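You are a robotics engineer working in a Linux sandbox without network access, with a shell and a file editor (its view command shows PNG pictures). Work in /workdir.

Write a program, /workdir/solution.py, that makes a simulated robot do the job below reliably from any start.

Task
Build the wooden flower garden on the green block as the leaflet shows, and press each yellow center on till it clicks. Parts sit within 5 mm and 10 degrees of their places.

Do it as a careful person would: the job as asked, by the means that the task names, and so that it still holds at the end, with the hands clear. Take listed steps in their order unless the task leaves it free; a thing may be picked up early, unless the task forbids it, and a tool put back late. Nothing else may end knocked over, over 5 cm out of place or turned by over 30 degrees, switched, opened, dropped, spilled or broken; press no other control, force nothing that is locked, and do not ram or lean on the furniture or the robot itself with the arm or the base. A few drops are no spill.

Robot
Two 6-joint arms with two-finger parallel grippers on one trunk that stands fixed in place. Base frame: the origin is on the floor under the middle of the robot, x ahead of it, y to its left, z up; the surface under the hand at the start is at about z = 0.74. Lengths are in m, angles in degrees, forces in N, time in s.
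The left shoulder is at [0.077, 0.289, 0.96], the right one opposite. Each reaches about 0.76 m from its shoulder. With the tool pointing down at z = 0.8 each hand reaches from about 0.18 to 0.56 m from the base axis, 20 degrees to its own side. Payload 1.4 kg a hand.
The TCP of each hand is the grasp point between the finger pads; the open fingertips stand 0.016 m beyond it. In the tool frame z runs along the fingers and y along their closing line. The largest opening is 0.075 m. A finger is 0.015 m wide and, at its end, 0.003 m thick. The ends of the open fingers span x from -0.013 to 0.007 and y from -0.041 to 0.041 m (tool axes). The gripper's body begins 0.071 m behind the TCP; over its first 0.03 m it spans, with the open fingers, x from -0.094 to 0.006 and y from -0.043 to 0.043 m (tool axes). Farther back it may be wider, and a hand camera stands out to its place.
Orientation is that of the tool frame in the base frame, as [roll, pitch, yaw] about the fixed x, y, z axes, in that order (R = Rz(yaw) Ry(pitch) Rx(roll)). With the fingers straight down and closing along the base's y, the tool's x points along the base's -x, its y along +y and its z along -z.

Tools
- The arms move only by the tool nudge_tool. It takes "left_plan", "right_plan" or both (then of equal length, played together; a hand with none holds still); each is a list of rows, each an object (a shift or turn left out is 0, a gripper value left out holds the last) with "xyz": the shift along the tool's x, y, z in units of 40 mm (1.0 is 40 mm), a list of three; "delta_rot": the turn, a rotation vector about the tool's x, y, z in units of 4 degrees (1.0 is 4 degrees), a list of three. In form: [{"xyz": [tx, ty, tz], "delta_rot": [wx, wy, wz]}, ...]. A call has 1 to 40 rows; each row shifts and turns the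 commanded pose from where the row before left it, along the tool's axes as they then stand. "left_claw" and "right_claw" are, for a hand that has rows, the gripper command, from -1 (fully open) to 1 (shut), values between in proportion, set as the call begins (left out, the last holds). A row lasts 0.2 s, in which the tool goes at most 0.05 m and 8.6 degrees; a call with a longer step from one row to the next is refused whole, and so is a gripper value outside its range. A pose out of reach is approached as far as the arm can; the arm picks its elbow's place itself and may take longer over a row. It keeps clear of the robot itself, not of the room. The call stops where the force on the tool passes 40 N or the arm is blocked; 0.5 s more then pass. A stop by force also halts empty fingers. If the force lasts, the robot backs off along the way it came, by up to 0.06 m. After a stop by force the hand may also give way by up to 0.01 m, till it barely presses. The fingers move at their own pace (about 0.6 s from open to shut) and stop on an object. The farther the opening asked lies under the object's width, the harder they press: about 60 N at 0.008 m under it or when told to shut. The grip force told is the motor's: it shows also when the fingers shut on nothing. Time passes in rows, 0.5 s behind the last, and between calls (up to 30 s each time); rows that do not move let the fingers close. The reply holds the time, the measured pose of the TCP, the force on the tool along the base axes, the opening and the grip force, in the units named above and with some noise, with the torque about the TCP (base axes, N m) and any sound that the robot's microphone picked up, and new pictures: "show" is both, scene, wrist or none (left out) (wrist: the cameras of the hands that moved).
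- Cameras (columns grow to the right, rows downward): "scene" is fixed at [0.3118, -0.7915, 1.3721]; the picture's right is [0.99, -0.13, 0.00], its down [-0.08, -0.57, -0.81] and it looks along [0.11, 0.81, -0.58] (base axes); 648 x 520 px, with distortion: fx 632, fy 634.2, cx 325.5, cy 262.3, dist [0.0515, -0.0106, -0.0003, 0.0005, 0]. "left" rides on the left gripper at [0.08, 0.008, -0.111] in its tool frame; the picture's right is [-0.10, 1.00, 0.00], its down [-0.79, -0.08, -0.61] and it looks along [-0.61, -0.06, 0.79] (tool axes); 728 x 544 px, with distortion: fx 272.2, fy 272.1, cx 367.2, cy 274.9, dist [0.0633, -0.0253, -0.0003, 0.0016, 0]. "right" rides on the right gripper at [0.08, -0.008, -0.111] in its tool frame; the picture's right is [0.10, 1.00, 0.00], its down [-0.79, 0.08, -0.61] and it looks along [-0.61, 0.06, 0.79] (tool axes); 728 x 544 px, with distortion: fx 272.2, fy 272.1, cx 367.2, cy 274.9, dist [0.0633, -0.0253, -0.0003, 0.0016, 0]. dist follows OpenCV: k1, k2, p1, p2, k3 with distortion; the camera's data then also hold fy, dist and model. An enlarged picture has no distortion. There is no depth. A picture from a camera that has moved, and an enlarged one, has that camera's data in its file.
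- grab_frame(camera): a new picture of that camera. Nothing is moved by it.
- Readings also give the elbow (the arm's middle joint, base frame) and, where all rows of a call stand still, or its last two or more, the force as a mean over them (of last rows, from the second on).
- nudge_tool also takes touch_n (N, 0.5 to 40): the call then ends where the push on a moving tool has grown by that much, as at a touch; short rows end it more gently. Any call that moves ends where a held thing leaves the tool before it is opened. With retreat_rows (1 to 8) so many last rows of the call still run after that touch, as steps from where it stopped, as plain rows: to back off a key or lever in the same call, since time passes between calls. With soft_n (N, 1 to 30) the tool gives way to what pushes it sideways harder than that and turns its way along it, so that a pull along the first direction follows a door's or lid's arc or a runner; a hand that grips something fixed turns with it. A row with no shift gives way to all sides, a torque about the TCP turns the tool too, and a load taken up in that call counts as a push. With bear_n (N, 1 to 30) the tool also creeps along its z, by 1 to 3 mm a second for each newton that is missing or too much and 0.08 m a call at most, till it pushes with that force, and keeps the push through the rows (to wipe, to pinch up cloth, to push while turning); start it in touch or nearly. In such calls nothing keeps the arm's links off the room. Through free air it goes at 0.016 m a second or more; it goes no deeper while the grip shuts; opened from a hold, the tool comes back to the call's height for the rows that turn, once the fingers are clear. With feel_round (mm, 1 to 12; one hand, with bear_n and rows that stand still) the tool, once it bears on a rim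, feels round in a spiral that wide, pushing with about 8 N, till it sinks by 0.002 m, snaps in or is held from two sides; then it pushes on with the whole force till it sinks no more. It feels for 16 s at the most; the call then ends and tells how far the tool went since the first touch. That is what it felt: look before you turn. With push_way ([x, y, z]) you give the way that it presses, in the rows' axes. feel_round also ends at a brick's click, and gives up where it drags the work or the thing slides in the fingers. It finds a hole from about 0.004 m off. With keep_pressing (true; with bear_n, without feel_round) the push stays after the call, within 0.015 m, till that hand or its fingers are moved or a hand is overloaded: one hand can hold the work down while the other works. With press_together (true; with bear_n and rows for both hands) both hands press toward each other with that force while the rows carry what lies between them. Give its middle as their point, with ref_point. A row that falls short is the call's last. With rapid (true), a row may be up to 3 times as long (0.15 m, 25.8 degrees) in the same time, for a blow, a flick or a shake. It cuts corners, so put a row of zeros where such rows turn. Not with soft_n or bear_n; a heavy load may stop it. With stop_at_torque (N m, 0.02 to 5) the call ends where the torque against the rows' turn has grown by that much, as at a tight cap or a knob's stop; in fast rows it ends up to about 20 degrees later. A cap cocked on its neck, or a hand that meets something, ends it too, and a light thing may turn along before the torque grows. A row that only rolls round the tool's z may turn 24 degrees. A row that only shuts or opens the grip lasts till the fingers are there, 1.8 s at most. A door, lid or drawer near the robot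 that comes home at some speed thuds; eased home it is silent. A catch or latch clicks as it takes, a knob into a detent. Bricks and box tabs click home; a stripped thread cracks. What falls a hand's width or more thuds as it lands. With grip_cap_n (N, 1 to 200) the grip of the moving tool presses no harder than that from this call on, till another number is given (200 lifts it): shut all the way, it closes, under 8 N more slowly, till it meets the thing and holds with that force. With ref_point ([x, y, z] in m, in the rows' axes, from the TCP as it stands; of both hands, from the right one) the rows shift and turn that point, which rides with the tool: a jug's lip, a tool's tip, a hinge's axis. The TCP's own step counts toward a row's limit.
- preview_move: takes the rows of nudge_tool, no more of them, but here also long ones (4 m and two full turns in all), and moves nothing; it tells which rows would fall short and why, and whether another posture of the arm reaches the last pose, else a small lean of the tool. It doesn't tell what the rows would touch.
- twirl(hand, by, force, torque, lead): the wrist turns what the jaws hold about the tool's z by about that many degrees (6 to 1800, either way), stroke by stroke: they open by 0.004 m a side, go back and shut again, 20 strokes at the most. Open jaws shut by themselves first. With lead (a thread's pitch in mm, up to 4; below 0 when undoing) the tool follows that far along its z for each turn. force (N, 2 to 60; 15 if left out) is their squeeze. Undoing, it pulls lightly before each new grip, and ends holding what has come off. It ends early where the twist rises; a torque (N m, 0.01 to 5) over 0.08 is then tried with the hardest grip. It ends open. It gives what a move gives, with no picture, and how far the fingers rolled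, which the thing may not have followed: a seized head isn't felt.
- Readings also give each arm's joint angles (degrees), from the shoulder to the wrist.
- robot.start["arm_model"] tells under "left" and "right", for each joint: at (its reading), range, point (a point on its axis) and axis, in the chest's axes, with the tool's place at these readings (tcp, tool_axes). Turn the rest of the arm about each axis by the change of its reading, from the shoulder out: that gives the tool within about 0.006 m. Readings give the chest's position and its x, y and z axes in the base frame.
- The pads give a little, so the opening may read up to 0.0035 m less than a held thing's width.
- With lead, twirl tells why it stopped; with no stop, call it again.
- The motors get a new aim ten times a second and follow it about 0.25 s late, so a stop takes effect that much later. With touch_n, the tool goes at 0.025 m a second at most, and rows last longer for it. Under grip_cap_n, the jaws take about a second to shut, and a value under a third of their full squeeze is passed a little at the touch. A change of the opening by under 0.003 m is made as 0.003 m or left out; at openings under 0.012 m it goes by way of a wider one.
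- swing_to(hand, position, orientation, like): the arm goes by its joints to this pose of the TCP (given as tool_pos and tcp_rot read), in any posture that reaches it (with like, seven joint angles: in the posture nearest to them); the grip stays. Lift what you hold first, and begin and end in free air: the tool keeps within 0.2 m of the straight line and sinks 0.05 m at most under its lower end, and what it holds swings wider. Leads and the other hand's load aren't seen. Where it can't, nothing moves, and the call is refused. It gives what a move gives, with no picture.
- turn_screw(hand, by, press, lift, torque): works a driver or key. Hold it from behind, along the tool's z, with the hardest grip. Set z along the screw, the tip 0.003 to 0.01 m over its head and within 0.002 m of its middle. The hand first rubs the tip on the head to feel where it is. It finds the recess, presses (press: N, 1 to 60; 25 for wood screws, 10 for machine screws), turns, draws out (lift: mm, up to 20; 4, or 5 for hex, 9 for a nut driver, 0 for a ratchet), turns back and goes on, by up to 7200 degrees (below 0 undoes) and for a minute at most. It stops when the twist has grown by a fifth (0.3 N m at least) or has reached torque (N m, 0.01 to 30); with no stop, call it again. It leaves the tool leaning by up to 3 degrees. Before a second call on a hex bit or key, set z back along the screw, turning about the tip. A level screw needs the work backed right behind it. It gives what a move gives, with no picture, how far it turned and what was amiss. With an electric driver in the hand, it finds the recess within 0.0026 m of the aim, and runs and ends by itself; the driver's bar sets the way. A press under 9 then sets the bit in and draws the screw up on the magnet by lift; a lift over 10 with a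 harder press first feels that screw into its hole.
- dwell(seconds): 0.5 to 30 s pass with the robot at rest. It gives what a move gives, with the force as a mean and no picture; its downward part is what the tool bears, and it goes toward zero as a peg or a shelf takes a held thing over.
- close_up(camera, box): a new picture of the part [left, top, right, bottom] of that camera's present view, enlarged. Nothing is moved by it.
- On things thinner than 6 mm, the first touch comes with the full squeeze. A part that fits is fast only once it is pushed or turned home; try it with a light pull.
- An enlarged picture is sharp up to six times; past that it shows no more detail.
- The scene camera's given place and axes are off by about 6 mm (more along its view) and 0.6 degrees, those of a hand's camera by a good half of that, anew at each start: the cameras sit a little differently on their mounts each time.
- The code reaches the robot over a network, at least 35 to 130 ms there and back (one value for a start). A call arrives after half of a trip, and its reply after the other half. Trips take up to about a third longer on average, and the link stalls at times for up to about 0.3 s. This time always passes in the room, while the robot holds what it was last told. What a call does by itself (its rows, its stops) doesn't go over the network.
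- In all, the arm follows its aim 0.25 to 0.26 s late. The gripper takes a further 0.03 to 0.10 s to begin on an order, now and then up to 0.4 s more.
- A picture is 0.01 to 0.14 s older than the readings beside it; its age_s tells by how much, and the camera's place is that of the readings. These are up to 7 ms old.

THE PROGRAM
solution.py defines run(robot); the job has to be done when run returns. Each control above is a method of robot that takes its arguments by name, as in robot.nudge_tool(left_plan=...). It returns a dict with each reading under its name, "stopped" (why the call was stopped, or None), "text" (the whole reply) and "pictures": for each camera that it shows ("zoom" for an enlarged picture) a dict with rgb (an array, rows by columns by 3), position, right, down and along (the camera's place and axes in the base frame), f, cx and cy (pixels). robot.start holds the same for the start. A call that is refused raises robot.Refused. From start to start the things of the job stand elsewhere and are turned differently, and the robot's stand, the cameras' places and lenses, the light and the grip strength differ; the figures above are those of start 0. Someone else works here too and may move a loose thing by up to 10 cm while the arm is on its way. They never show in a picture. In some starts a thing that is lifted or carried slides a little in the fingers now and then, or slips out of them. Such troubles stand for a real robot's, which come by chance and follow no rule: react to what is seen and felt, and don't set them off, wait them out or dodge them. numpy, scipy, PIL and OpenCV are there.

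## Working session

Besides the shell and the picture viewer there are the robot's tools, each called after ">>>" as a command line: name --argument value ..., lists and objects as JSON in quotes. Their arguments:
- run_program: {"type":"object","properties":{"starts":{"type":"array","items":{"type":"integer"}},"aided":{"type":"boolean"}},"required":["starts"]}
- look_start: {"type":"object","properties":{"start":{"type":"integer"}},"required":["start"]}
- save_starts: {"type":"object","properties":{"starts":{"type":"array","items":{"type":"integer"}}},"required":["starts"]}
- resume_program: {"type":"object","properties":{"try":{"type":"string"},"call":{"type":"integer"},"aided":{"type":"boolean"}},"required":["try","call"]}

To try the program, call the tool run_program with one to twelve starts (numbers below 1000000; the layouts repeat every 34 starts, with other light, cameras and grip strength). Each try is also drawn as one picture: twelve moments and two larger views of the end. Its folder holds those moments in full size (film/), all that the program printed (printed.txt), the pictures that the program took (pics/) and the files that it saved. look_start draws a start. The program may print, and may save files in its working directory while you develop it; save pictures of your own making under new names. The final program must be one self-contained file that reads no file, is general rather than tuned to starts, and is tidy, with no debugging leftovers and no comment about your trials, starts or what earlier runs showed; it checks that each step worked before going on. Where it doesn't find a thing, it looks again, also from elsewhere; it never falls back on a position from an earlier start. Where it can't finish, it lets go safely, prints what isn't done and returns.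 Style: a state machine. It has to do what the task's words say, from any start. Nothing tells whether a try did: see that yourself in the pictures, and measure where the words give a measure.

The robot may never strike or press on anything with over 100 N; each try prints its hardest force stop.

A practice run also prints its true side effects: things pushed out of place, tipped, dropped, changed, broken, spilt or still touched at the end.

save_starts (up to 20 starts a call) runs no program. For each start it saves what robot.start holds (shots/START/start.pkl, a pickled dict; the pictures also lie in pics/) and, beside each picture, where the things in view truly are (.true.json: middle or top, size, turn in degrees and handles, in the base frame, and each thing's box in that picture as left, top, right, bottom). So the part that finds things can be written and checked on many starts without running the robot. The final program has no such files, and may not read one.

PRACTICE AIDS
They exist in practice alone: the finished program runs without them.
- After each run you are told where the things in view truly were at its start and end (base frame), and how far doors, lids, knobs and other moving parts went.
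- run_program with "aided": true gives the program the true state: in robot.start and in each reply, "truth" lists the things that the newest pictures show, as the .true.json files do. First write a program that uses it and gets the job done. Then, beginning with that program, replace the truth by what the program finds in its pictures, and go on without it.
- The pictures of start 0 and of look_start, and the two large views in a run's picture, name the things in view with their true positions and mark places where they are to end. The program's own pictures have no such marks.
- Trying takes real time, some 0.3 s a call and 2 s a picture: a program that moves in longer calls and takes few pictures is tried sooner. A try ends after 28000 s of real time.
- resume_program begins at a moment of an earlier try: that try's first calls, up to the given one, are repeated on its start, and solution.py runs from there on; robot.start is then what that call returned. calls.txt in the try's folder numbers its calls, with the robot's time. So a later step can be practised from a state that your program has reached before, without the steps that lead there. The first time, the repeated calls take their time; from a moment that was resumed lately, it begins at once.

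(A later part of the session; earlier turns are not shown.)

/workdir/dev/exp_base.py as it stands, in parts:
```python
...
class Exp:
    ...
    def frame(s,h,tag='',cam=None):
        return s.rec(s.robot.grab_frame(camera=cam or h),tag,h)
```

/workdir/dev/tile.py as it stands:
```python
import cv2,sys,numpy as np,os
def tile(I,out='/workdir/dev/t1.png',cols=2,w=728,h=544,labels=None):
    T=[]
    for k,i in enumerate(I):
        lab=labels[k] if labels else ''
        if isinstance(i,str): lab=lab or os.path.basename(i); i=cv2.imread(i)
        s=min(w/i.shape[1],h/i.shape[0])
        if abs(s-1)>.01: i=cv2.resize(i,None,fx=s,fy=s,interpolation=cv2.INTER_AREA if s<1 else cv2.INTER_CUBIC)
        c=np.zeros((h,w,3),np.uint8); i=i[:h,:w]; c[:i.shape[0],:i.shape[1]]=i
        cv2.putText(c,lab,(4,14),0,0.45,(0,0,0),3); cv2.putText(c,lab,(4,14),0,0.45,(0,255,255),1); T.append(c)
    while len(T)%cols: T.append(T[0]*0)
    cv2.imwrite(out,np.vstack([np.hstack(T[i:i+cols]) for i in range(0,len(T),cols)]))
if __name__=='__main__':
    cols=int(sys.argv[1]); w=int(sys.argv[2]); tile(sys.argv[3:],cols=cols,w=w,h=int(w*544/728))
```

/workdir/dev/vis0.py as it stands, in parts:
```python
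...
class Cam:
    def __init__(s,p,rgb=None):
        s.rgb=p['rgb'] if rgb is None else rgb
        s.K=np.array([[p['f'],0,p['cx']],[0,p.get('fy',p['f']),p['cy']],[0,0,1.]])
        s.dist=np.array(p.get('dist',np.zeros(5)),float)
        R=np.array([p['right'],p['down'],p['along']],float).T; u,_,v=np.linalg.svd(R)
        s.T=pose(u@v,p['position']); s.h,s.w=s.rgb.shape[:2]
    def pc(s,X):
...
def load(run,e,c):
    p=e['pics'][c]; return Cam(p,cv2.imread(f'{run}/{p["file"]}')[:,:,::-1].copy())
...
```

View /workdir/dev/t1.png

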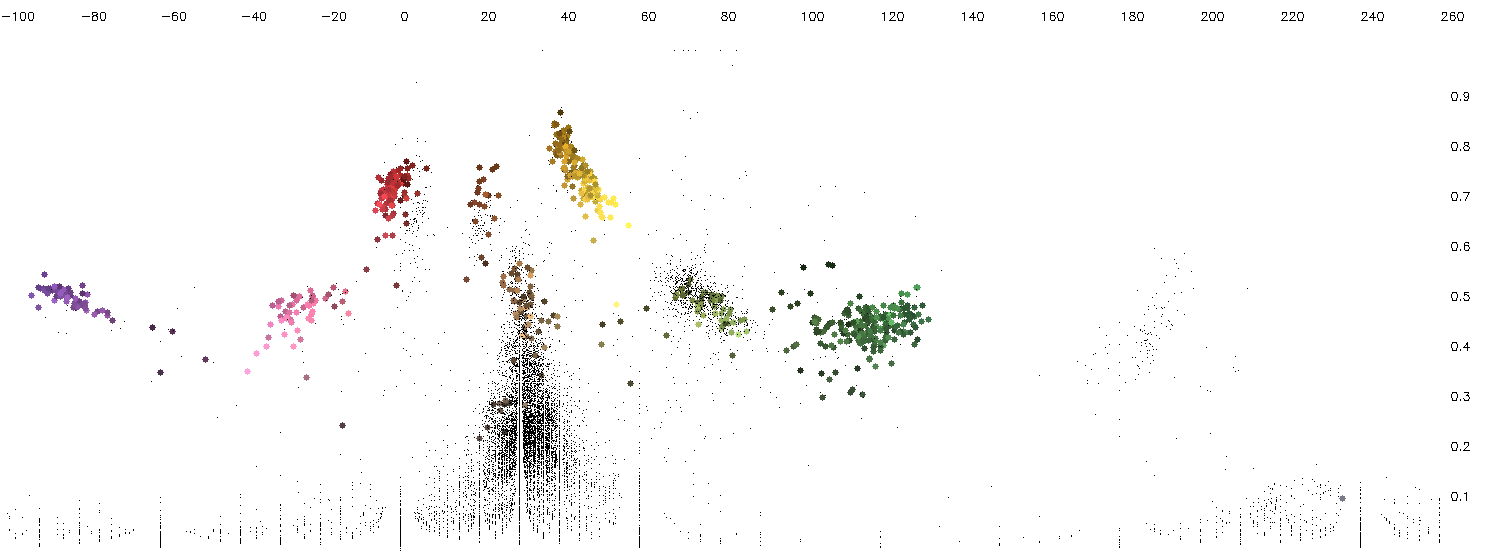

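```bash
mkdir -p /workdir/src; cd /workdir/src; cat > a_geometry.py <<'E'
"""Builds the wooden flower garden on the green block, as its leaflet shows.

A state machine takes the parts in the leaflet's order.  Every part is found,
gripped, lined up and checked by fitting its known outline to the pictures of
the hand cameras.  The green block doubles as the target that calibrates the
arms.  Lengths are in m and angles in radians; 4 x 4 matrices are poses.
"""
import itertools

import cv2
import numpy as np
from scipy.ndimage import gaussian_filter1d
from scipy.optimize import least_squares
from scipy.spatial.transform import Rotation

MM = 0.001
DEG = np.pi / 180
TABLE = 0.74
UP = np.array([0.0, 0.0, 1.0])
inv = np.linalg.inv
norm = np.linalg.norm


# --------------------------------------------------------------------------
# Poses and the arms' kinematics
# --------------------------------------------------------------------------

def rot_x(a):
    c, s = np.cos(a), np.sin(a)
    return np.array([[1, 0, 0], [0, c, -s], [0, s, c]])


def rot_y(a):
    c, s = np.cos(a), np.sin(a)
    return np.array([[c, 0, s], [0, 1, 0], [-s, 0, c]])


def rot_z(a):
    c, s = np.cos(a), np.sin(a)
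    return np.array([[c, -s, 0], [s, c, 0], [0, 0, 1]])


def pose(place=(0, 0, 0), turn=None):
    T = np.eye(4)
    T[:3, 3] = place
    if turn is not None:
        T[:3, :3] = turn
    return T


def twist_pose(x):
    """The pose of a shift x[:3] and a rotation vector x[3:]."""
    return pose(x[:3], cv2.Rodrigues(np.array(x[3:6], float))[0])


def pose_twist(T):
    return np.r_[T[:3, 3], Rotation.from_matrix(T[:3, :3]).as_rotvec()]


def apply(T, points):
    return np.asarray(points, float) @ T[:3, :3].T + T[:3, 3]


def shifted(T, shift):
    return pose(T[:3, 3] + shift, T[:3, :3])


def yaw_of(T):
    return np.arctan2(T[1, 0], T[0, 0])


def tilt_of(T):
    return np.arccos(np.clip(T[2, 2], -1, 1))


def wrap(a, period=2 * np.pi):
    return (a + period / 2) % period - period / 2


def unit(v):
    return v / (norm(v, axis=-1, keepdims=True) + 1e-12)


def spread(shift, turn):
    """Covariance of a pose from its sigmas in mm and degrees, along its own axes."""
    return np.diag(np.r_[np.ones(3) * shift * MM, np.ones(3) * turn * DEG] ** 2)


def carry_over(cov, T):
    """What a frame's covariance means for a second frame, at T within it."""
    R, p = T[:3, :3], T[:3, 3]
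    A = np.zeros((6, 6))
    A[:3, :3] = A[3:, 3:] = R.T
    A[:3, 3:] = R.T @ np.cross(np.eye(3), p).T
    return A @ cov @ A.T


def tool_turn(heading, lean):
    """Fingers down with the camera facing the heading, then leaned that way."""
    return rot_z(heading) @ rot_y(-lean) @ np.diag([-1.0, 1.0, -1.0])


HEEL, UPPER_ARM, FOREARM, ELBOW_BEND = 0.02, 0.264, 0.25224, 13.76 * DEG
WRIST, HAND, HAND_OFFSET = 0.0739, 0.1664, 0.044
JOINT_LOW = np.array([-148, -88, 2, -88, 2, -118]) * DEG
JOINT_HIGH = np.array([173, 118, 175, 88, 178, 118]) * DEG


def shoulder(side):
    """Side is 1 for the right arm and -1 for the left."""
    return np.array([0.06, -0.3 * side, 0.96])


def arm_chain(q, side):
    """Places of shoulder, elbow, wrist and hand root, and the tool's pose."""
    swing = rot_z(side * q[0])
    angles = np.cumsum(q[1:4]) - [0, ELBOW_BEND, 0]
    lengths = np.array([UPPER_ARM, FOREARM, WRIST])
    out = np.cumsum(np.r_[HEEL, lengths * np.sin(angles)])
    high = np.cumsum(np.r_[0, lengths * np.cos(angles)])
    joints = shoulder(side) + np.outer(out, swing[:, 0]) + np.outer(high, UP)
    R = swing @ rot_y(angles[2]) @ rot_x(side * (q[4] - np.pi / 2)) @ rot_z(side * q[5])
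    return joints, pose(joints[3] + R @ [HAND_OFFSET, 0, HAND], R)


def forward(q, side):
    return arm_chain(q, side)[1]


def inverse(T, side):
    """Joint angles for a tool pose with the elbow up, or None out of reach."""
    R = T[:3, :3]
    root = T[:3, 3] - R @ [HAND_OFFSET, 0, HAND] - shoulder(side)
    swing = np.arctan2(root[1], root[0])
    M = rot_z(-swing) @ R
    pitch = np.arctan2(M[0, 2], M[2, 2]) % (2 * np.pi)
    out = np.hypot(root[0], root[1]) - HEEL - WRIST * np.sin(pitch)
    high = root[2] - WRIST * np.cos(pitch)
    k = (out ** 2 + high ** 2 - UPPER_ARM ** 2 - FOREARM ** 2) / (2 * UPPER_ARM * FOREARM)
    if abs(k) > 1:
        return None
    bend = np.arccos(k)
    lift = np.arctan2(out, high) - np.arctan2(FOREARM * np.sin(bend), UPPER_ARM + FOREARM * np.cos(bend))
    return np.array([side * swing, lift, bend + ELBOW_BEND, pitch - lift - bend - ELBOW_BEND,
                     np.pi / 2 - side * np.arcsin(M[1, 2]), side * np.arctan2(M[1, 0], M[1, 1])])

E
cat > c_vision.py <<'E'

# --------------------------------------------------------------------------
# Pictures, and fitting outlines to them
# --------------------------------------------------------------------------

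# Hue (degrees) from, to; saturation from, to.
COLOURS = {
    'purple': (-112, -52, 0.27, 1.1),
    'pink': (-50, -6, 0.20, 0.66),
    'red': (-13, 11, 0.52, 1.1),
    'wood': (19, 41, 0.33, 0.68),
    'yellow': (35, 62, 0.56, 1.1),
    'lawn': (57, 94, 0.30, 1.1),
    'green': (92, 155, 0.22, 1.1),
}


def ramp(x, at, width):
    return np.clip(0.5 + (x - at) / width, 0, 1)


def likeness(rgb, colour):
    """From 0 to 1, how well each pixel (floats of 0 to 255) has the named colour."""
    hue, sat, value = cv2.split(cv2.cvtColor(np.float32(rgb) / 255, cv2.COLOR_RGB2HSV))
    if colour == 'white':
        return (1 - ramp(sat, 0.33, 0.1)) * ramp(value, 0.22, 0.08)
    if colour == 'dark':
        return 1 - ramp(value, value.min(axis=1, keepdims=True) * 0.5 + value.max(axis=1, keepdims=True) * 0.5, 0.05)
    first, last, pale, vivid = COLOURS[colour]
    off = np.abs(wrap(hue - (first + last) / 2, 360))
    return ((1 - ramp(off, (last - first) / 2, 6)) * ramp(sat, pale, 0.1) * (1 - ramp(sat, vivid, 0.1))
            * ramp(value * sat, 0.03, 0.02))


class Picture:
    def __init__(self, data):
        self.rgb = np.float32(data['rgb'])
        self.height, self.width = self.rgb.shape[:2]
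        self.f = data['f']
        self.K = np.array([[self.f, 0, data['cx']], [0, data.get('fy', self.f), data['cy']], [0, 0, 1.0]])
        self.dist = np.array(data.get('dist', np.zeros(5)), float)
        u, _, v = np.linalg.svd(np.array([data['right'], data['down'], data['along']], float).T)
        self.told = pose(data['position'], u @ v)
        self.masks = {}

    def project(self, points):
        """Pixels of points that are given in the camera's frame."""
        depth = np.maximum(points[..., 2], 1e-3)
        x, y = points[..., 0] / depth, points[..., 1] / depth
        r = np.minimum(x * x + y * y, 3.2)
        k1, k2, p1, p2, k3 = self.dist
        gain = 1 + r * (k1 + r * (k2 + r * k3))
        return np.stack([self.K[0, 0] * (x * gain + 2 * p1 * x * y + p2 * (r + 2 * x * x)) + self.K[0, 2],
                         self.K[1, 1] * (y * gain + p1 * (r + 2 * y * y) + 2 * p2 * x * y) + self.K[1, 2]], -1)

    def rays(self, pixels):
        flat = cv2.undistortPointsIter(np.asarray(pixels, float).reshape(-1, 1, 2), self.K, self.dist,
                                       None, None, (3, 25, 1e-6))[:, 0]
        return unit(np.c_[flat, np.ones(len(flat))])

    def shows(self, pixels, border=3):
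        return ((pixels > border).all(-1) & (pixels[..., 0] < self.width - 1 - border)
                & (pixels[..., 1] < self.height - 1 - border))

    def mask(self, colour):
        if colour not in self.masks:
            self.masks[colour] = likeness(cv2.GaussianBlur(self.rgb, (0, 0), 0.7), colour) > 0.5
        return self.masks[colour]

    def edges(self, pixels, normals, reach, colour):
        """Offsets along the normals at which the colour ends; nan where it doesn't."""
        step, side = 0.5, 5
        ticks = np.arange(-np.ceil(reach.max()) - 4, np.ceil(reach.max()) + 4.1, step)
        grid = np.float32(pixels[:, None] + normals[:, None] * ticks[None, :, None])
        along = np.float32(normals[:, None, ::-1] * [1, -1])
        cuts = sum(cv2.remap(self.rgb, grid + along * k, None, cv2.INTER_LINEAR, borderMode=cv2.BORDER_REPLICATE)
                   for k in (-1, 0, 1)) / 3
        like = likeness(cuts, colour)
        change = np.roll(like, side, 1) - np.roll(like, -side, 1)
        slope = norm(gaussian_filter1d(cuts, 1.6, axis=1, order=1), axis=2)
        peak = (slope >= np.roll(slope, 1, 1)) & (slope > np.roll(slope, -1, 1))
        valid = peak & (change > 0.35) & (slope > 0.7) & (np.abs(ticks) <= reach[:, None]) & self.shows(grid, 2)
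        score = valid * change * np.minimum(slope, 12) ** 0.3 * np.exp(-(ticks / reach[:, None]) ** 2)
        rows, best = np.arange(len(pixels)), np.clip(score.argmax(1), 1, len(ticks) - 2)
        before, at, after = (slope[rows, best + k] for k in (-1, 0, 1))
        offset = ticks[best] + step * 0.5 * (before - after) / (before - 2 * at + after - 1e-6)
        return np.where(score[rows, best] > 0, offset, np.nan)


def cone(points):
    """Outline of a convex lump from the origin: corner numbers and outward plane normals."""
    rays = unit(points)
    axis = unit(rays.mean(0))
    across = unit(np.cross(axis, [0.3, 0.9, 0.1]))
    flat = np.c_[rays @ across, rays @ np.cross(axis, across)] / np.maximum(rays @ axis, 0.02)[:, None]
    order = cv2.convexHull(np.float32(flat * 1000), returnPoints=False).ravel()
    normals = unit(np.cross(rays[order], rays[np.roll(order, -1)]))
    return order, normals * -np.sign((normals @ axis).sum())


def cones(shape, T):
    points = apply(T, shape.points)
    return [cone(points[lump])[1] for lump in shape.lumps]


def covered(points, screens, margin):
    """Which points (camera frame) lie in line with a screen's cone, or within an angle of it."""
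    rays, hidden = unit(points), np.zeros(len(points), bool)
    for normals in screens:
        hidden |= (rays @ normals.T).max(1) < margin
    return hidden


class Outline:
    """Points on the visible outline of a shape at pose T in a picture's camera frame."""

    def __init__(self, picture, shape, T, screens=(), above=-np.inf):
        corners = apply(T, shape.points)
        rays = unit(corners)
        hulls = [cone(corners[lump]) for lump in shape.lumps]
        loops = [(lump[order], normals, colour, [h[1] for j, h in enumerate(hulls) if j != i])
                 for i, (lump, (order, normals), colour) in enumerate(zip(shape.lumps, hulls, shape.colours))]
        if T[:3, 2] @ unit(corners.mean(0)) < -0.2:
            for rim in shape.rims:
                order, normals = cone(corners[rim])
                loops.append((rim[order], normals, 'dark', []))
        found = []
        for first, normals, colour, others in loops:
            second = np.roll(first, -1)
            run = np.r_[0, np.cumsum(norm(rays[first] - rays[second], axis=1))]
            count = int(np.clip(run[-1] * picture.f / 4, 14, 500))
            at = (np.arange(count) + 0.5) * run[-1] / count
            edge = np.searchsorted(run, at) - 1
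            share = (at - run[edge]) / (run[edge + 1] - run[edge])
            a, b = first[edge], second[edge]
            points = corners[a] + (corners[b] - corners[a]) * share[:, None]
            pixels = picture.project(points)
            keep = (picture.shows(pixels) & (points[:, 2] > 0.015) & ~covered(points, others, 1.0 / picture.f)
                    & ~covered(points, screens, 0.005 + 2.0 / picture.f)
                    & (shape.points[a, 2] + (shape.points[b, 2] - shape.points[a, 2]) * share > above))
            tangent = unit(picture.project(points + 1e-4 * unit(corners[b] - corners[a])) - pixels)
            outward = tangent[:, ::-1] * [1, -1]
            outward *= np.sign(((picture.project(points + 1e-4 * normals[edge]) - pixels) * outward).sum(1))[:, None]
            found.append((a[keep], b[keep], share[keep], pixels[keep], outward[keep], np.full(keep.sum(), colour, object)))
        self.a, self.b, self.share, self.pixels, self.normals, self.colours = (np.concatenate(v) for v in zip(*found))
        self.picture = picture
        self.points = self.on(shape)

    def on(self, shape):
        return shape.points[self.a] + (shape.points[self.b] - shape.points[self.a]) * self.share[:, None]

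    def moved(self, T):
        """How far each point lies out along its normal when the shape is at T."""
        return ((self.picture.project(apply(T, self.points)) - self.pixels) * self.normals).sum(1)

    def slopes(self, T):
        base = self.moved(T)
        return np.stack([(self.moved(T @ twist_pose(step)) - base) / 1e-5 for step in np.eye(6) * 1e-5], 1)

    def measure(self, reach):
        offsets = np.full(len(self.points), np.nan)
        for colour in set(self.colours):
            own = self.colours == colour
            offsets[own] = self.picture.edges(self.pixels[own], self.normals[own], reach[own], colour)
        return offsets


class Fit:
    """The pose T of a shape in the camera's frame that best explains pictures from one place.

    It starts from a guess and its covariance.  Afterwards `support` is the share
    of the expected outline that was found where it should be.
    """

    def __init__(self, pictures, shape, guess, cov, screens=(), above=-np.inf, start=None):
        self.T = guess if start is None else start
        self.cov, self.support, self.count = cov, 0.0, 0
        trust = inv(cov)
        for loose in (2.2, 1.3, 0.7, 0.35, 0.15, 0.05, 0.0, 0.0):
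            sets = []
            for picture in pictures:
                outline = Outline(picture, shape, self.T, screens, above)
                if len(outline.points) < 6:
                    continue
                slopes = outline.slopes(self.T)
                doubt = np.sqrt(np.einsum('ij,jk,ik->i', slopes, cov, slopes))
                grain = 0.2 + picture.f / 4000
                reach = np.minimum(doubt, 30) * loose + 1.5 + 4 * grain
                sets.append((outline, slopes, outline.measure(reach), grain, reach))
            if not sets:
                return
            self.improve(sets, guess, trust, loose)

    def improve(self, sets, guess, trust, loose):
        """Robust least squares for the pose and, per picture, a swelling of the outline."""
        size = 6 + len(sets)
        rows, offsets, grains, widths, weights = [], [], [], [], []
        for k, (outline, slopes, offset, grain, reach) in enumerate(sets):
            rim = outline.colours == 'dark'
            rows.append(np.c_[slopes, np.outer(np.where(rim, 0, 0.5 * grain), np.eye(len(sets))[k])])
            offsets.append(offset)
            grains.append(np.where(rim, 2.0, 1.0) * grain)
            widths.append(np.maximum(grains[-1] * 1.5, (reach - 1.5 - 4 * grain) * 0.25))
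            weights.append(np.full(len(offset), 1 / (2 + len(offset) / 60)))
        rows, offsets, grains, widths, weights = (np.concatenate(v) for v in (rows, offsets, grains, widths, weights))
        seen = np.isfinite(offsets)
        offsets = np.where(seen, offsets, 0)
        prior = np.eye(size)
        prior[:6, :6] = trust
        pull = prior @ np.r_[pose_twist(inv(self.T) @ guess), np.zeros(len(sets))]
        step = np.zeros(size)
        for slack in (4, 2, 1.3, 1, 1):
            miss = offsets - rows @ step
            weight = seen * weights / np.maximum(grains, widths / 2) ** 2 / (1 + (miss / (widths * slack)) ** 2) ** 1.5
            knowledge = rows.T @ (rows * weight[:, None]) + prior
            step = np.linalg.solve(knowledge, rows.T @ (weight * offsets) + pull)
        good = seen & (np.abs(offsets - rows @ step) < 3 * grains)
        self.T = self.T @ twist_pose(step)
        self.cov = inv(knowledge)[:6, :6]
        self.count, self.support = int(good.sum()), float(good.mean())
        self.sets, self.swell = sets, step[6:]

E
cat > b_shapes.py <<'E'

# --------------------------------------------------------------------------
# Shapes of the parts and of the hand, as unions of convex lumps (given in mm)
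# --------------------------------------------------------------------------

class Shape:
    """Lumps with a colour each, and the rims of holes in the upper face."""

    def __init__(self, colours, lumps, rims=()):
        pieces = [np.asarray(piece, float) * MM for piece in (*lumps, *rims)]
        self.points = np.vstack(pieces)
        numbers = np.split(np.arange(len(self.points)), np.cumsum([len(piece) for piece in pieces])[:-1])
        self.lumps, self.rims = numbers[:len(lumps)], numbers[len(lumps):]
        self.colours = [colours] * len(lumps) if isinstance(colours, str) else colours


def turned(profile, at=(0, 0), sides=32):
    """A solid of revolution from (radius, height) pairs."""
    a = np.arange(sides) * 2 * np.pi / sides
    return np.vstack([np.c_[at[0] + r * np.cos(a), at[1] + r * np.sin(a), np.full(sides, z)] for r, z in profile])


def prism(corners, low, high):
    return np.array([(x, y, z) for z in (low, high) for x, y in corners], float)


def box(xs, ys, zs):
    return np.array(list(itertools.product(xs, ys, zs)), float)

E
cat > ../dev/devlib.py <<'E'
import sys,pickle,json,glob,os; sys.path.insert(0,'/workdir/dev')
_src=''.join(open(f).read() for f in sorted(glob.glob('/workdir/src/*.py')))
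exec(compile(_src,'SRC','exec'),globals())
from tile import tile
np.set_printoptions(precision=2,suppress=True,linewidth=170,sign=' ',floatmode='fixed')
def pic(run,e,c=None):
    p=dict(e['pics'][c] if c else next(iter(e['pics'].values()))); p['rgb']=cv2.imread(f'{run}/{p["file"]}')[:,:,::-1]; return Picture(p)
def vec(T): x=pose_twist(T); return np.r_[x[:3]/MM,x[3:]/DEG]
def sig(c): s=np.sqrt(np.diag(c)); return np.r_[s[:3]/MM,s[3:]/DEG]
def draw(P,items,sets=None,scale=1,crop=None):
    im=np.uint8(P.rgb[:,:,::-1]).copy()
    if scale!=1: im=cv2.resize(im,None,fx=scale,fy=scale,interpolation=cv2.INTER_CUBIC)
    S=lambda p:tuple(np.int32(np.round(((np.asarray(p)+.5)*scale-.5)*16)).tolist())
    for sh,T in items:
        o=Outline(P,sh,T)
        for p in o.pixels: cv2.circle(im,S(p),6,(255,255,0),-1,16,4)
    for s in sets or []:
        o,_,off,g,_=s
        if o.picture is not P: continue
        for p,n,d in zip(o.pixels,o.normals,off):
            if np.isfinite(d): cv2.line(im,S(p),S(p+n*d*5),(0,0,255) if abs(d)>3*g else (255,0,0),1,16,4)
            else: cv2.circle(im,S(p),14,(255,0,255),-1,16,4)
    if crop is not None: l,t,r,b=[max(0,int(v*scale)) for v in crop]; im=im[t:b,l:r]
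    return im
E
cat > ../dev/shapefit.py <<'E'
from devlib import *
def lawn_shape(p=(.075,.028,4.3,76,-31,5.3,-35,-35,60.6,3.4)):
    return Shape('lawn',[box((-115,115),(-55,55),(-26,0))],[turned([(p[2],0)],(x*p[0]*1e3,p[1]*1e3),16) for x in(-1,0,1)]+[turned([(p[5],0)],p[3:5],16),box((p[6]-p[8],p[6]+p[8]),(p[7]-p[9],p[7]+p[9]),(0,))])
def shapefit(make,p0,psig,views,its=4):
    """views: list of (pictures,T0,cov,screens,above)"""
    p=np.array(p0,float); psig=np.array(psig,float); Ts=[None]*len(views)
    for it in range(its):
        sh=make(p); F=[Fit(v[0],sh,v[1],v[2],*v[3:],start=T) for v,T in zip(views,Ts)]
        S=[]
        for f,v in zip(F,views):
            s=[]
            for P in v[0]:
                o=Outline(P,sh,f.T,*v[3:])
                if len(o.points)>5: s.append((o,o.measure(np.full(len(o.points),max(3,(12,8,5,4)[min(it,3)]*P.f/1600)))))
            S.append(s)
        Ls=[np.linalg.cholesky(inv(v[2])).T for v in views]
        def res(x):
            sh=make(x[:len(p)]); out=[(x[:len(p)]-p0)/psig]
            for k,(f,s,v) in enumerate(zip(F,S,views)):
                T=f.T@twist_pose(x[len(p)+6*k:][:6]*1e-3); out.append(3*Ls[k]@pose_twist(inv(v[1])@T))
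                for o,off in s:
                    r=(((o.picture.project(apply(T,o.on(sh)))-o.pixels)*o.normals).sum(1)-off)[np.isfinite(off)]/(.2+o.picture.f/4000)
                    c=(6,3,1.5,1.5)[min(it,3)]; out.append(np.sign(r)*c*np.sqrt(np.log1p((r/c)**2)))
            return np.concatenate(out)
        s=least_squares(res,np.r_[p,np.zeros(6*len(views))],max_nfev=15); p=s.x[:len(p)]
        Ts=[f.T@twist_pose(s.x[len(p)+6*k:][:6]*1e-3) for k,f in enumerate(F)]
    sh=make(p); F=[Fit(v[0],sh,v[1],v[2],*v[3:],start=T) for v,T in zip(views,Ts)]
    print('params',p,'\n   +- ',np.sqrt(np.diag(inv(s.jac.T@s.jac)))[:len(p)]*3,'support',np.array([f.support for f in F]))
    return p,sh,F
E
cd ..; cat > dev/t.py <<'E'
from shapefit import *
run='runs/005_start2'; L=pickle.load(open(run+'/log.pkl','rb'))
W=pose([.339,-.107,.766],rot_z(78*DEG)); sh=lawn_shape(); V=[]
import time
for i,e in enumerate(L):
    if 'right' not in e['pics']: continue
    P=pic(run,e,'right'); G=inv(P.told)@W; cov=carry_over(spread(6,2.5),G)
    t=time.time(); f=Fit([P],sh,G,cov); print(i,f.support.__round__(2),f.count,sig(f.cov),f.swell,vec(inv(P.told)@W@inv(f.T)),round(time.time()-t,2))
    V.append(([P],f.T,carry_over(spread(1,.5),G)))
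    if i==89:
        Z=pic(run,L[90]); 
        for dx in(-.5,0,.5):
            P.K[:2,2]+=dx; Z.K[:2,2]+=dx
            f=Fit([P],sh,f.T,cov/10); g=Fit([Z],sh,f.T,cov/100); print('  zoom vs wide',dx,vec(g.T@inv(f.T)),g.support, P.project(g.T[:3,3])-P.project(f.T[:3,3]))
            P.K[:2,2]-=dx; Z.K[:2,2]-=dx
shapefit(lambda p:lawn_shape(np.r_[p[:2]*MM,p[2:]]),[75,28,4.3,76,-31,5.3,-35,-35,60.6,3.4],[2]*10,V[:8],2)
E
python3 dev/t.py
```

```text
2 0.93 286 [ 0.14  0.07  0.23  0.26  0.14  0.04] [ 0.06] [-9.99  1.75  2.44  0.16  2.20 -0.91] 0.07
77 0.93 284 [ 0.14  0.07  0.21  0.25  0.14  0.05] [ 0.07] [-9.59  1.19  2.79 -0.06  2.22 -0.94] 0.07
78 0.98 251 [ 0.17  0.09  0.39  0.39  0.23  0.05] [ 0.24] [-7.86  1.64  3.56 -0.16  2.09 -0.97] 0.06
79 1.0 166 [ 0.35  0.14  0.39  0.39  0.37  0.12] [-0.02] [-8.89  0.00  1.15 -0.23  2.10 -1.03] 0.05
80 0.94 236 [ 0.13  0.10  0.32  0.41  0.18  0.06] [ 0.39] [-7.64 -1.00  2.86 -1.05  1.62 -1.30] 0.06
81 0.89 242 [ 0.11  0.10  0.36  0.43  0.25  0.07] [ 0.24] [-5.22 -0.90  4.72 -1.20  1.07 -1.82] 0.06
82 0.88 242 [ 0.15  0.10  0.32  0.31  0.20  0.06] [-0.30] [-9.95 -0.25  0.36  0.42  2.10 -1.39] 0.07
83 0.96 247 [ 0.26  0.11  0.11  0.17  0.13  0.10] [-0.43] [-11.23   1.28   1.44   0.20   2.26  -0.92] 0.07
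84 0.88 297 [ 0.13  0.06  0.15  0.19  0.11  0.04] [-0.16] [-9.43  1.25  2.19 -0.02  2.40 -1.07] 0.07
85 0.71 201 [ 0.19  0.23  0.37  0.36  0.25  0.09] [ 0.26] [-9.72  0.78  4.45 -0.48  2.37 -1.01] 0.06
86 0.99 158 [ 0.23  0.10  1.09  0.41  0.51  0.07] [-0.03] [-5.91 -0.47  2.14 -1.00  2.18 -1.29] 0.05
87 0.95 185 [ 0.17  0.15  0.55  0.46  0.31  0.12] [ 0.22] [-3.55 -0.36  4.69 -0.29  1.58 -1.51] 0.06
88 0.9 205 [ 0.28  0.11  0.59  0.54  0.21  0.07] [ 0.47] [-5.37 -2.20  2.69 -1.52  1.70 -1.43] 0.06
89 0.94 280 [ 0.14  0.07  0.22  0.26  0.14  0.05] [ 0.11] [-9.72  1.71  2.20 -0.02  2.10 -1.05] 0.06
  zoom vs wide -0.5 [ 0.01  0.22 -0.21  0.04 -0.06 -0.02] 0.9393139841688655 [-0.29 -0.06]
  zoom vs wide 0 [ 0.02  0.29 -0.31  0.01 -0.03 -0.00] 0.9338624338624338 [-0.10  0.19]
  zoom vs wide 0.5 [ 0.05  0.36 -0.42 -0.03 -0.01  0.01] 0.9391534391534392 [ 0.10  0.44]
91 0.97 292 [ 0.13  0.07  0.21  0.25  0.13  0.05] [ 0.07] [-9.55  1.15  2.60 -0.06  2.14 -0.95] 0.07
params [ 75.26  28.06   4.13  76.15 -30.96   4.99 -35.17 -35.02  60.63   3.33] 
   +-  [ 0.06  0.06  0.04  0.11  0.11  0.07  0.12  0.04  0.11  0.03] support [ 0.93  0.93  0.98  1.00  0.94  0.89  0.88  0.95]
```

```bash
cd /workdir; rm -f dev/t1.png; cat >> dev/shapefit.py <<'E'
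def lawn2(p):
    b=p[0]; c=[(1,1),(-1,1),(-1,-1),(1,-1)]
    body=np.vstack([prism([(i*(115-b),j*(55-b)) for i,j in c],-26,0),prism([(i*115,j*55) for i,j in c],-26+b,-b)])
    return Shape('lawn',[body],[turned([(p[1],-p[5])],(x*75,28),16) for x in(-1,0,1)]+[turned([(p[2],-p[5])],(76,-31),16),box((-35-p[3],-35+p[3]),(-35-p[4],-35+p[4]),(-p[5],))])
E
cat > dev/t.py <<'E'
from shapefit import *
run='runs/005_start2'; L=pickle.load(open(run+'/log.pkl','rb'))
W=pose([.339,-.107,.766],rot_z(78*DEG)); sh=lawn_shape(); V=[]
for i,e in enumerate(L):
    if 'right' not in e['pics'] or i in(85,91,77): continue
    P=pic(run,e,'right'); G=inv(P.told)@W; cov=carry_over(spread(6,2.5),G)
    f=Fit([P],sh,G,cov); V.append(([P]+([pic(run,L[90])] if i==89 else []),f.T,carry_over(spread(1,.5),G)))
p,lawn,F=shapefit(lawn2,[.4,4.2,5.2,60.6,3.3,.2],[.5,.5,.5,.5,.5,.3],V,2)
run='runs/006_start2'; L=pickle.load(open(run+'/log.pkl','rb'))
cams={}
for i in (9,17,23,25):
    P=pic(run,L[i],'right'); G=inv(P.told)@W; f=Fit([P],lawn,G,carry_over(spread(6,2.5),G)); cams[i]=W@inv(f.T); print(i,f.support,f.count,sig(f.cov))
r4='runs/004_start2'
def old(n):
    p=json.load(open(f'{r4}/pics/{n:03d}_zoom.json')); p['rgb']=cv2.imread(f'{r4}/pics/{n:03d}_zoom.png')[:,:,::-1]; return Picture(p)
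S=Picture(pickle.load(open('shots/2/start.pkl','rb'))['pictures']['scene']); G=inv(S.told)@W
f=Fit([S],lawn,G,carry_over(spread(8,.8),G))
f=Fit([S,old(6),old(7),pic(run,L[3])],lawn,G,carry_over(spread(8,.8),G),start=f.T); cams['s']=W@inv(f.T); print(f.support,f.count,sig(f.cov),vec(inv(S.told)@cams['s']),f.swell)
pickle.dump(cams,open('dev/cams6.pkl','wb'))
def rect(P,C,T,z,half=.035,n=560):
    a=np.linspace(-half,half,n); g=np.stack([*np.meshgrid(a,-a),np.full((n,n),z)],-1)
    uv=np.float32(P.project(apply(inv(C)@T,g))); im=np.uint8(cv2.remap(P.rgb,uv,None,cv2.INTER_CUBIC).clip(0,255))[:,:,::-1].copy()
    for k in range(-30,31,10): 
        c=int(n/2+k*MM/half*n/2); cv2.line(im,(c,0),(c,n),(255,255,0),1); cv2.line(im,(0,c),(n,c),(255,255,0),1)
    return im
def side(P,C,X,half=.035,n=560,yaw=None):
    d=X-C[:3,3]; yaw=np.arctan2(d[1],d[0])-np.pi/2 if yaw is None else yaw
    return rect(P,C,pose(X,rot_z(yaw)@rot_x(np.pi/2)),0,half,n)
tile([rect(old(8),cams['s'],pose([.469,.035,.749],rot_z(-5*DEG)),0),rect(pic(run,L[19]),cams[17],pose([.469,.035,.749],rot_z(-5*DEG)),0),
 rect(pic(run,L[12]),cams[9],pose([.477,-.125,.749],rot_z(140*DEG)),0),
 side(pic(run,L[4]),cams['s'],np.array([.349,-.348,.819])),side(pic(run,L[5]),cams['s'],np.array([.475,-.267,.77])),
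 side(pic(run,L[6]),cams['s'],np.array([.334,-.3,.776])+rot_z(167*DEG)@[0,.003,0],.07,yaw=-13*DEG)],cols=3,w=560,h=560)
E
python3 dev/t.py
```

```text
params [-0.02  4.13  5.02 60.61  3.36 -0.26] 
   +-  [ 0.04  0.03  0.06  0.08  0.02  0.08] support [ 0.93  0.98  1.00  0.94  0.89  0.89  0.95  0.90  1.00  0.96  0.90  0.96]
9 0.9896907216494846 288 [ 0.13  0.07  0.17  0.23  0.12  0.04]
17 0.717741935483871 89 [ 0.13  0.18  0.59  0.42  0.41  0.11]
23 0.8655172413793103 251 [ 0.10  0.11  0.29  0.25  0.18  0.07]
25 0.9855072463768116 68 [ 1.05  0.14  1.82  1.43  1.13  0.12]
0.9840075258701787 1046 [ 0.77  0.07  0.73  0.11  0.07  0.05] [-1.86 -2.09  3.19 -0.20 -0.33  0.43] [ 0.11 -0.19 -0.15  0.01]
```

View /workdir/dev/t1.png

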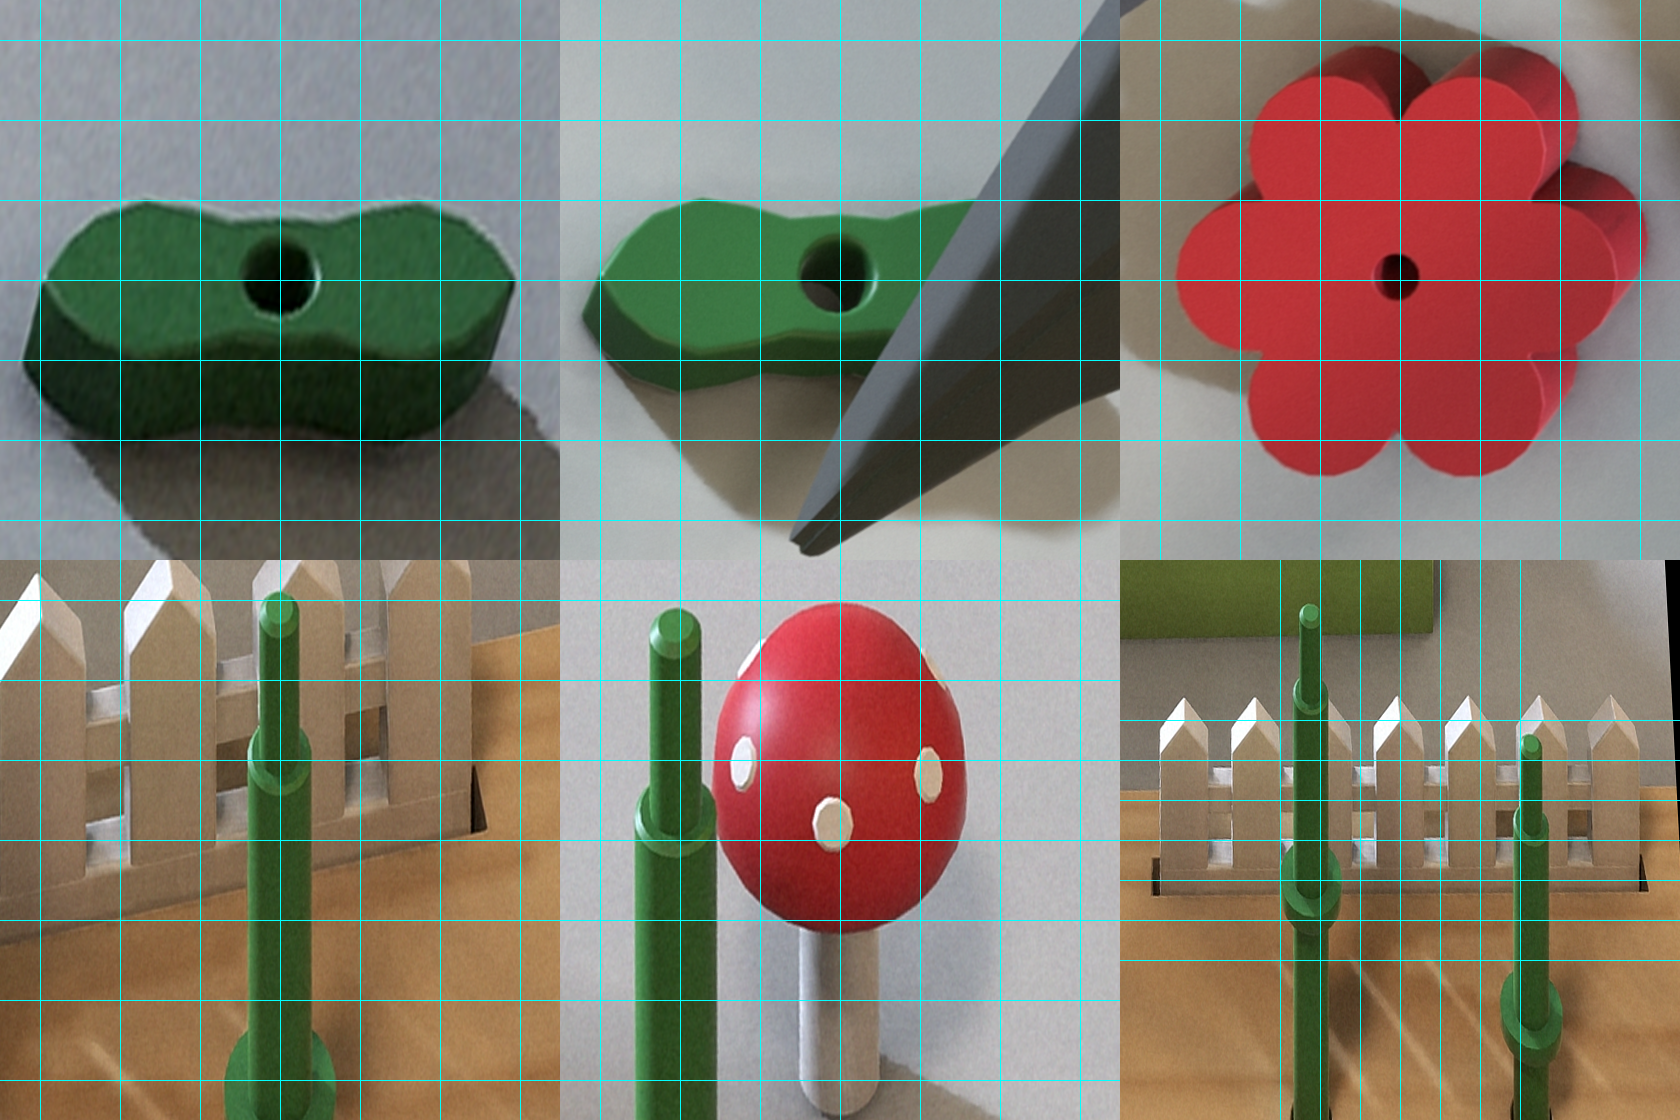

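```bash
cd /workdir; rm -f dev/t1.png; cat > dev/t.py <<'E'
from shapefit import *
run='runs/006_start2'; L=pickle.load(open(run+'/log.pkl','rb')); cams=pickle.load(open('dev/cams6.pkl','rb'))
r4='runs/004_start2'
def old(n):
    p=json.load(open(f'{r4}/pics/{n:03d}_zoom.json')); p['rgb']=cv2.imread(f'{r4}/pics/{n:03d}_zoom.png')[:,:,::-1]; return Picture(p)
Z=lambda i:pic(run,L[i])
def V(pics,c,X,yaw=0,z=.3,above=-9,t=.3): return (pics,inv(cams[c])@pose(X,rot_z(yaw*DEG)),spread(np.array([2,2,z]),np.array([t,t,2])),(),above)
ims=[]
def show(sh,F,ks):
    for k in ks:
        f=F[k]; P=f.sets[0][0].picture; px=f.sets[0][0].pixels; l,t=px.min(0)-25; r,b=px.max(0)+25
        ims.append(draw(P,[],f.sets,2,(l,t,r,b)))
def stem(H):
    def mk(p):
        rt,ct,zt,rs,cs,zc,hc,rc=p
        return Shape('green',[turned([(rt,H-zt),(rt,H-ct),(rt-ct,H)]),turned([(rs,0),(rs,H-zt-cs),(rs-cs,H-zt)]),turned([(rc,H-zc),(rc,H-zc-hc)])])
    return mk
for H,pics,X in((103,[Z(4)],[.349,-.348,.746]),(133,[Z(3),Z(2)],[.3,-.337,.746]),(168,[Z(1),Z(0)],[.398,-.359,.746])):
    p,sh,F=shapefit(stem(H),[2.5,1,18,4,.8,60,5,7],[.5,.5,3,.5,.5,5,2,.3],[V(pics,'s',X,above=.024)]); print(vec(cams['s']@F[0].T))
    show(sh,F,[0])
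def blossom(c):
    return lambda p:Shape(c,[turned([(p[1],0),(p[1],p[2])],(p[0]*np.cos(a),p[0]*np.sin(a))) for a in np.arange(6)*np.pi/3]+[turned([(p[4],0),(p[4],p[2])])],[turned([(p[3],p[2])])])
p,sh,F=shapefit(blossom('red'),[18,9.5,9,2.8,18.5],[1,1,.3,.5,.1],[V([Z(12)],9,[.477,-.125,.74],140),V([old(8)],'s',[.477,-.125,.74],140),V([Z(27)],25,[.477,-.125,.74],140,z=3,t=2)]); show(sh,F,[0,2])
def leaf(p):
    half=[(p[0],0),(p[1],p[2]),(p[3],p[4]),(p[5],p[6]),(p[7],p[8]),(p[9],p[10])]; c=half+[(x,-y) for x,y in half[1:]]; b=p[13]
    def pr(c): return np.vstack([prism(c,b,p[14]-b),prism([(x-b*np.sign(x)*(abs(x)>20),y-b*np.sign(y)) for x,y in c],0,p[14])])
    return Shape('green',[pr(c),pr([(-x,y) for x,y in c]),pr([(i*x,j*y) for i in(1,-1) for j in(1,-1) for x,y in((p[9],p[10]),(0,p[11]))])],[turned([(p[12],p[14])])])
p,sh,F=shapefit(leaf,[30,27,4.5,23,8,17,10,11,9,6,7.5,8,4.6,.5,9],[.5,.5,1,.5,1,1,.5,.5,1,1,1,1,.5,.3,.2],[V([Z(19)],17,[.469,.035,.74],-5),V([old(8)],'s',[.469,.035,.74],-5),V([old(9)],'s',[.572,-.25,.74],-111,z=1)]); show(sh,F,[0,2])
def center(p):
    return Shape('yellow',[turned([(p[0],0),(p[0],p[1])]+[(p[2]*np.cos(a),p[1]+p[3]*np.sin(a)) for a in np.linspace(0,np.pi/2,8)])])
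p,sh,F=shapefit(center,[9.5,8,9.5,9],[.5,2,.5,2],[V([Z(20)],17,[.393,.047,.74]),V([old(8)],'s',[.496,-.029,.74]),V([Z(15)],9,[.393,.047,.74])]); show(sh,F,[0,1])
def toad(p):
    return Shape(['white','red'],[turned([(p[0]-1,0),(p[0],1),(p[0],p[1])]),turned([(p[2]*np.cos(a),p[1]+p[3]*np.sin(a)) for a in np.linspace(0,np.pi/2,10)]+[(p[2],p[1]-p[4])])])
p,sh,F=shapefit(toad,[5,36,16,16,2],[.5,5,1,4,3],[V([Z(13)],9,[.475,-.267,.74],z=1),V([Z(5)],'s',[.475,-.267,.74]),V([Z(26)],25,[.475,-.267,.74],z=3,t=2)]); show(sh,F,[0,1])
def fence(p):
    w,t=p[0],p[1]
    return Shape('white',[[(x+i,j,z) for j in(-t,t) for i,z in((-w,p[3]),(w,p[3]),(w,p[2]),(0,p[6]),(-w,p[2]))] for x in np.arange(-3,4)*p[7]]+[box((-60,60),(-t,t),(0,p[3])),box((-60,60),(-p[8],p[8]),(p[4],p[5]))])
p,sh,F=shapefit(fence,[6,3,52,25,39,46,60,18,3],[.5,.3,2,2,2,2,.5,.2,1],[V([Z(3),Z(4),Z(6)],'s',[.334,-.3,.746],167,above=.02)]); show(sh,F,[0])
tile(ims,cols=4,w=480,h=520)
E
python3 dev/t.py
```

```text
params [  2.04   1.08  17.70   3.40   0.79  60.94   0.42   7.03] 
   +-  [ 0.13  1.26  2.09  0.10  1.48  1.69  1.49  0.32] support [ 0.77]
[ 348.80 -348.09  746.00   -0.06   -0.19   -0.08]
params [  2.27   1.08  17.51   3.32   0.79  60.59   1.20   7.40] 
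   +-  [ 0.16  1.26  2.08  0.06  1.48  1.51  0.91  0.21] support [ 0.78]
[ 299.46 -336.50  745.98    0.17    0.06   -0.02]
params [  2.50   1.19  18.23   3.95   0.81  60.31   3.28   6.92] 
   +-  [ 0.09  1.22  1.99  0.04  1.48  1.43  0.80  0.14] support [ 0.82]
[ 397.91 -359.34  745.99   -0.02   -0.10    0.04]
params [ 18.06   9.45   8.88   2.86  18.50] 
   +-  [ 0.06  0.05  0.12  0.05  0.30] support [ 0.95  1.00  0.96]
params [ 29.85  27.68   3.74  22.89   7.93  16.97   9.91  10.96   8.90   6.00   7.37   7.88   4.57   0.32   8.57] 
   +-  [ 0.14  0.47  0.56  0.42  0.27  0.38  0.13  1.01  0.26  0.48  0.14  0.15  0.06  0.19  0.23] support [ 0.72  0.99  0.99]
params [ 9.52  8.94  9.55  7.42] 
   +-  [ 0.05  0.43  0.19  0.55] support [ 0.66  0.88  0.74]
params [  5.00  37.46  15.96  17.36   1.10] 
   +-  [ 1.50  1.37  0.10  0.80  0.69] support [ 0.45  0.64  0.53]
params [  9.21   2.87  42.50  27.08  39.00  46.00  60.39  17.85   3.00] 
   +-  [ 0.13  0.82  2.78  3.03  6.00  6.00  1.40  0.28  3.00] support [ 0.05]
```

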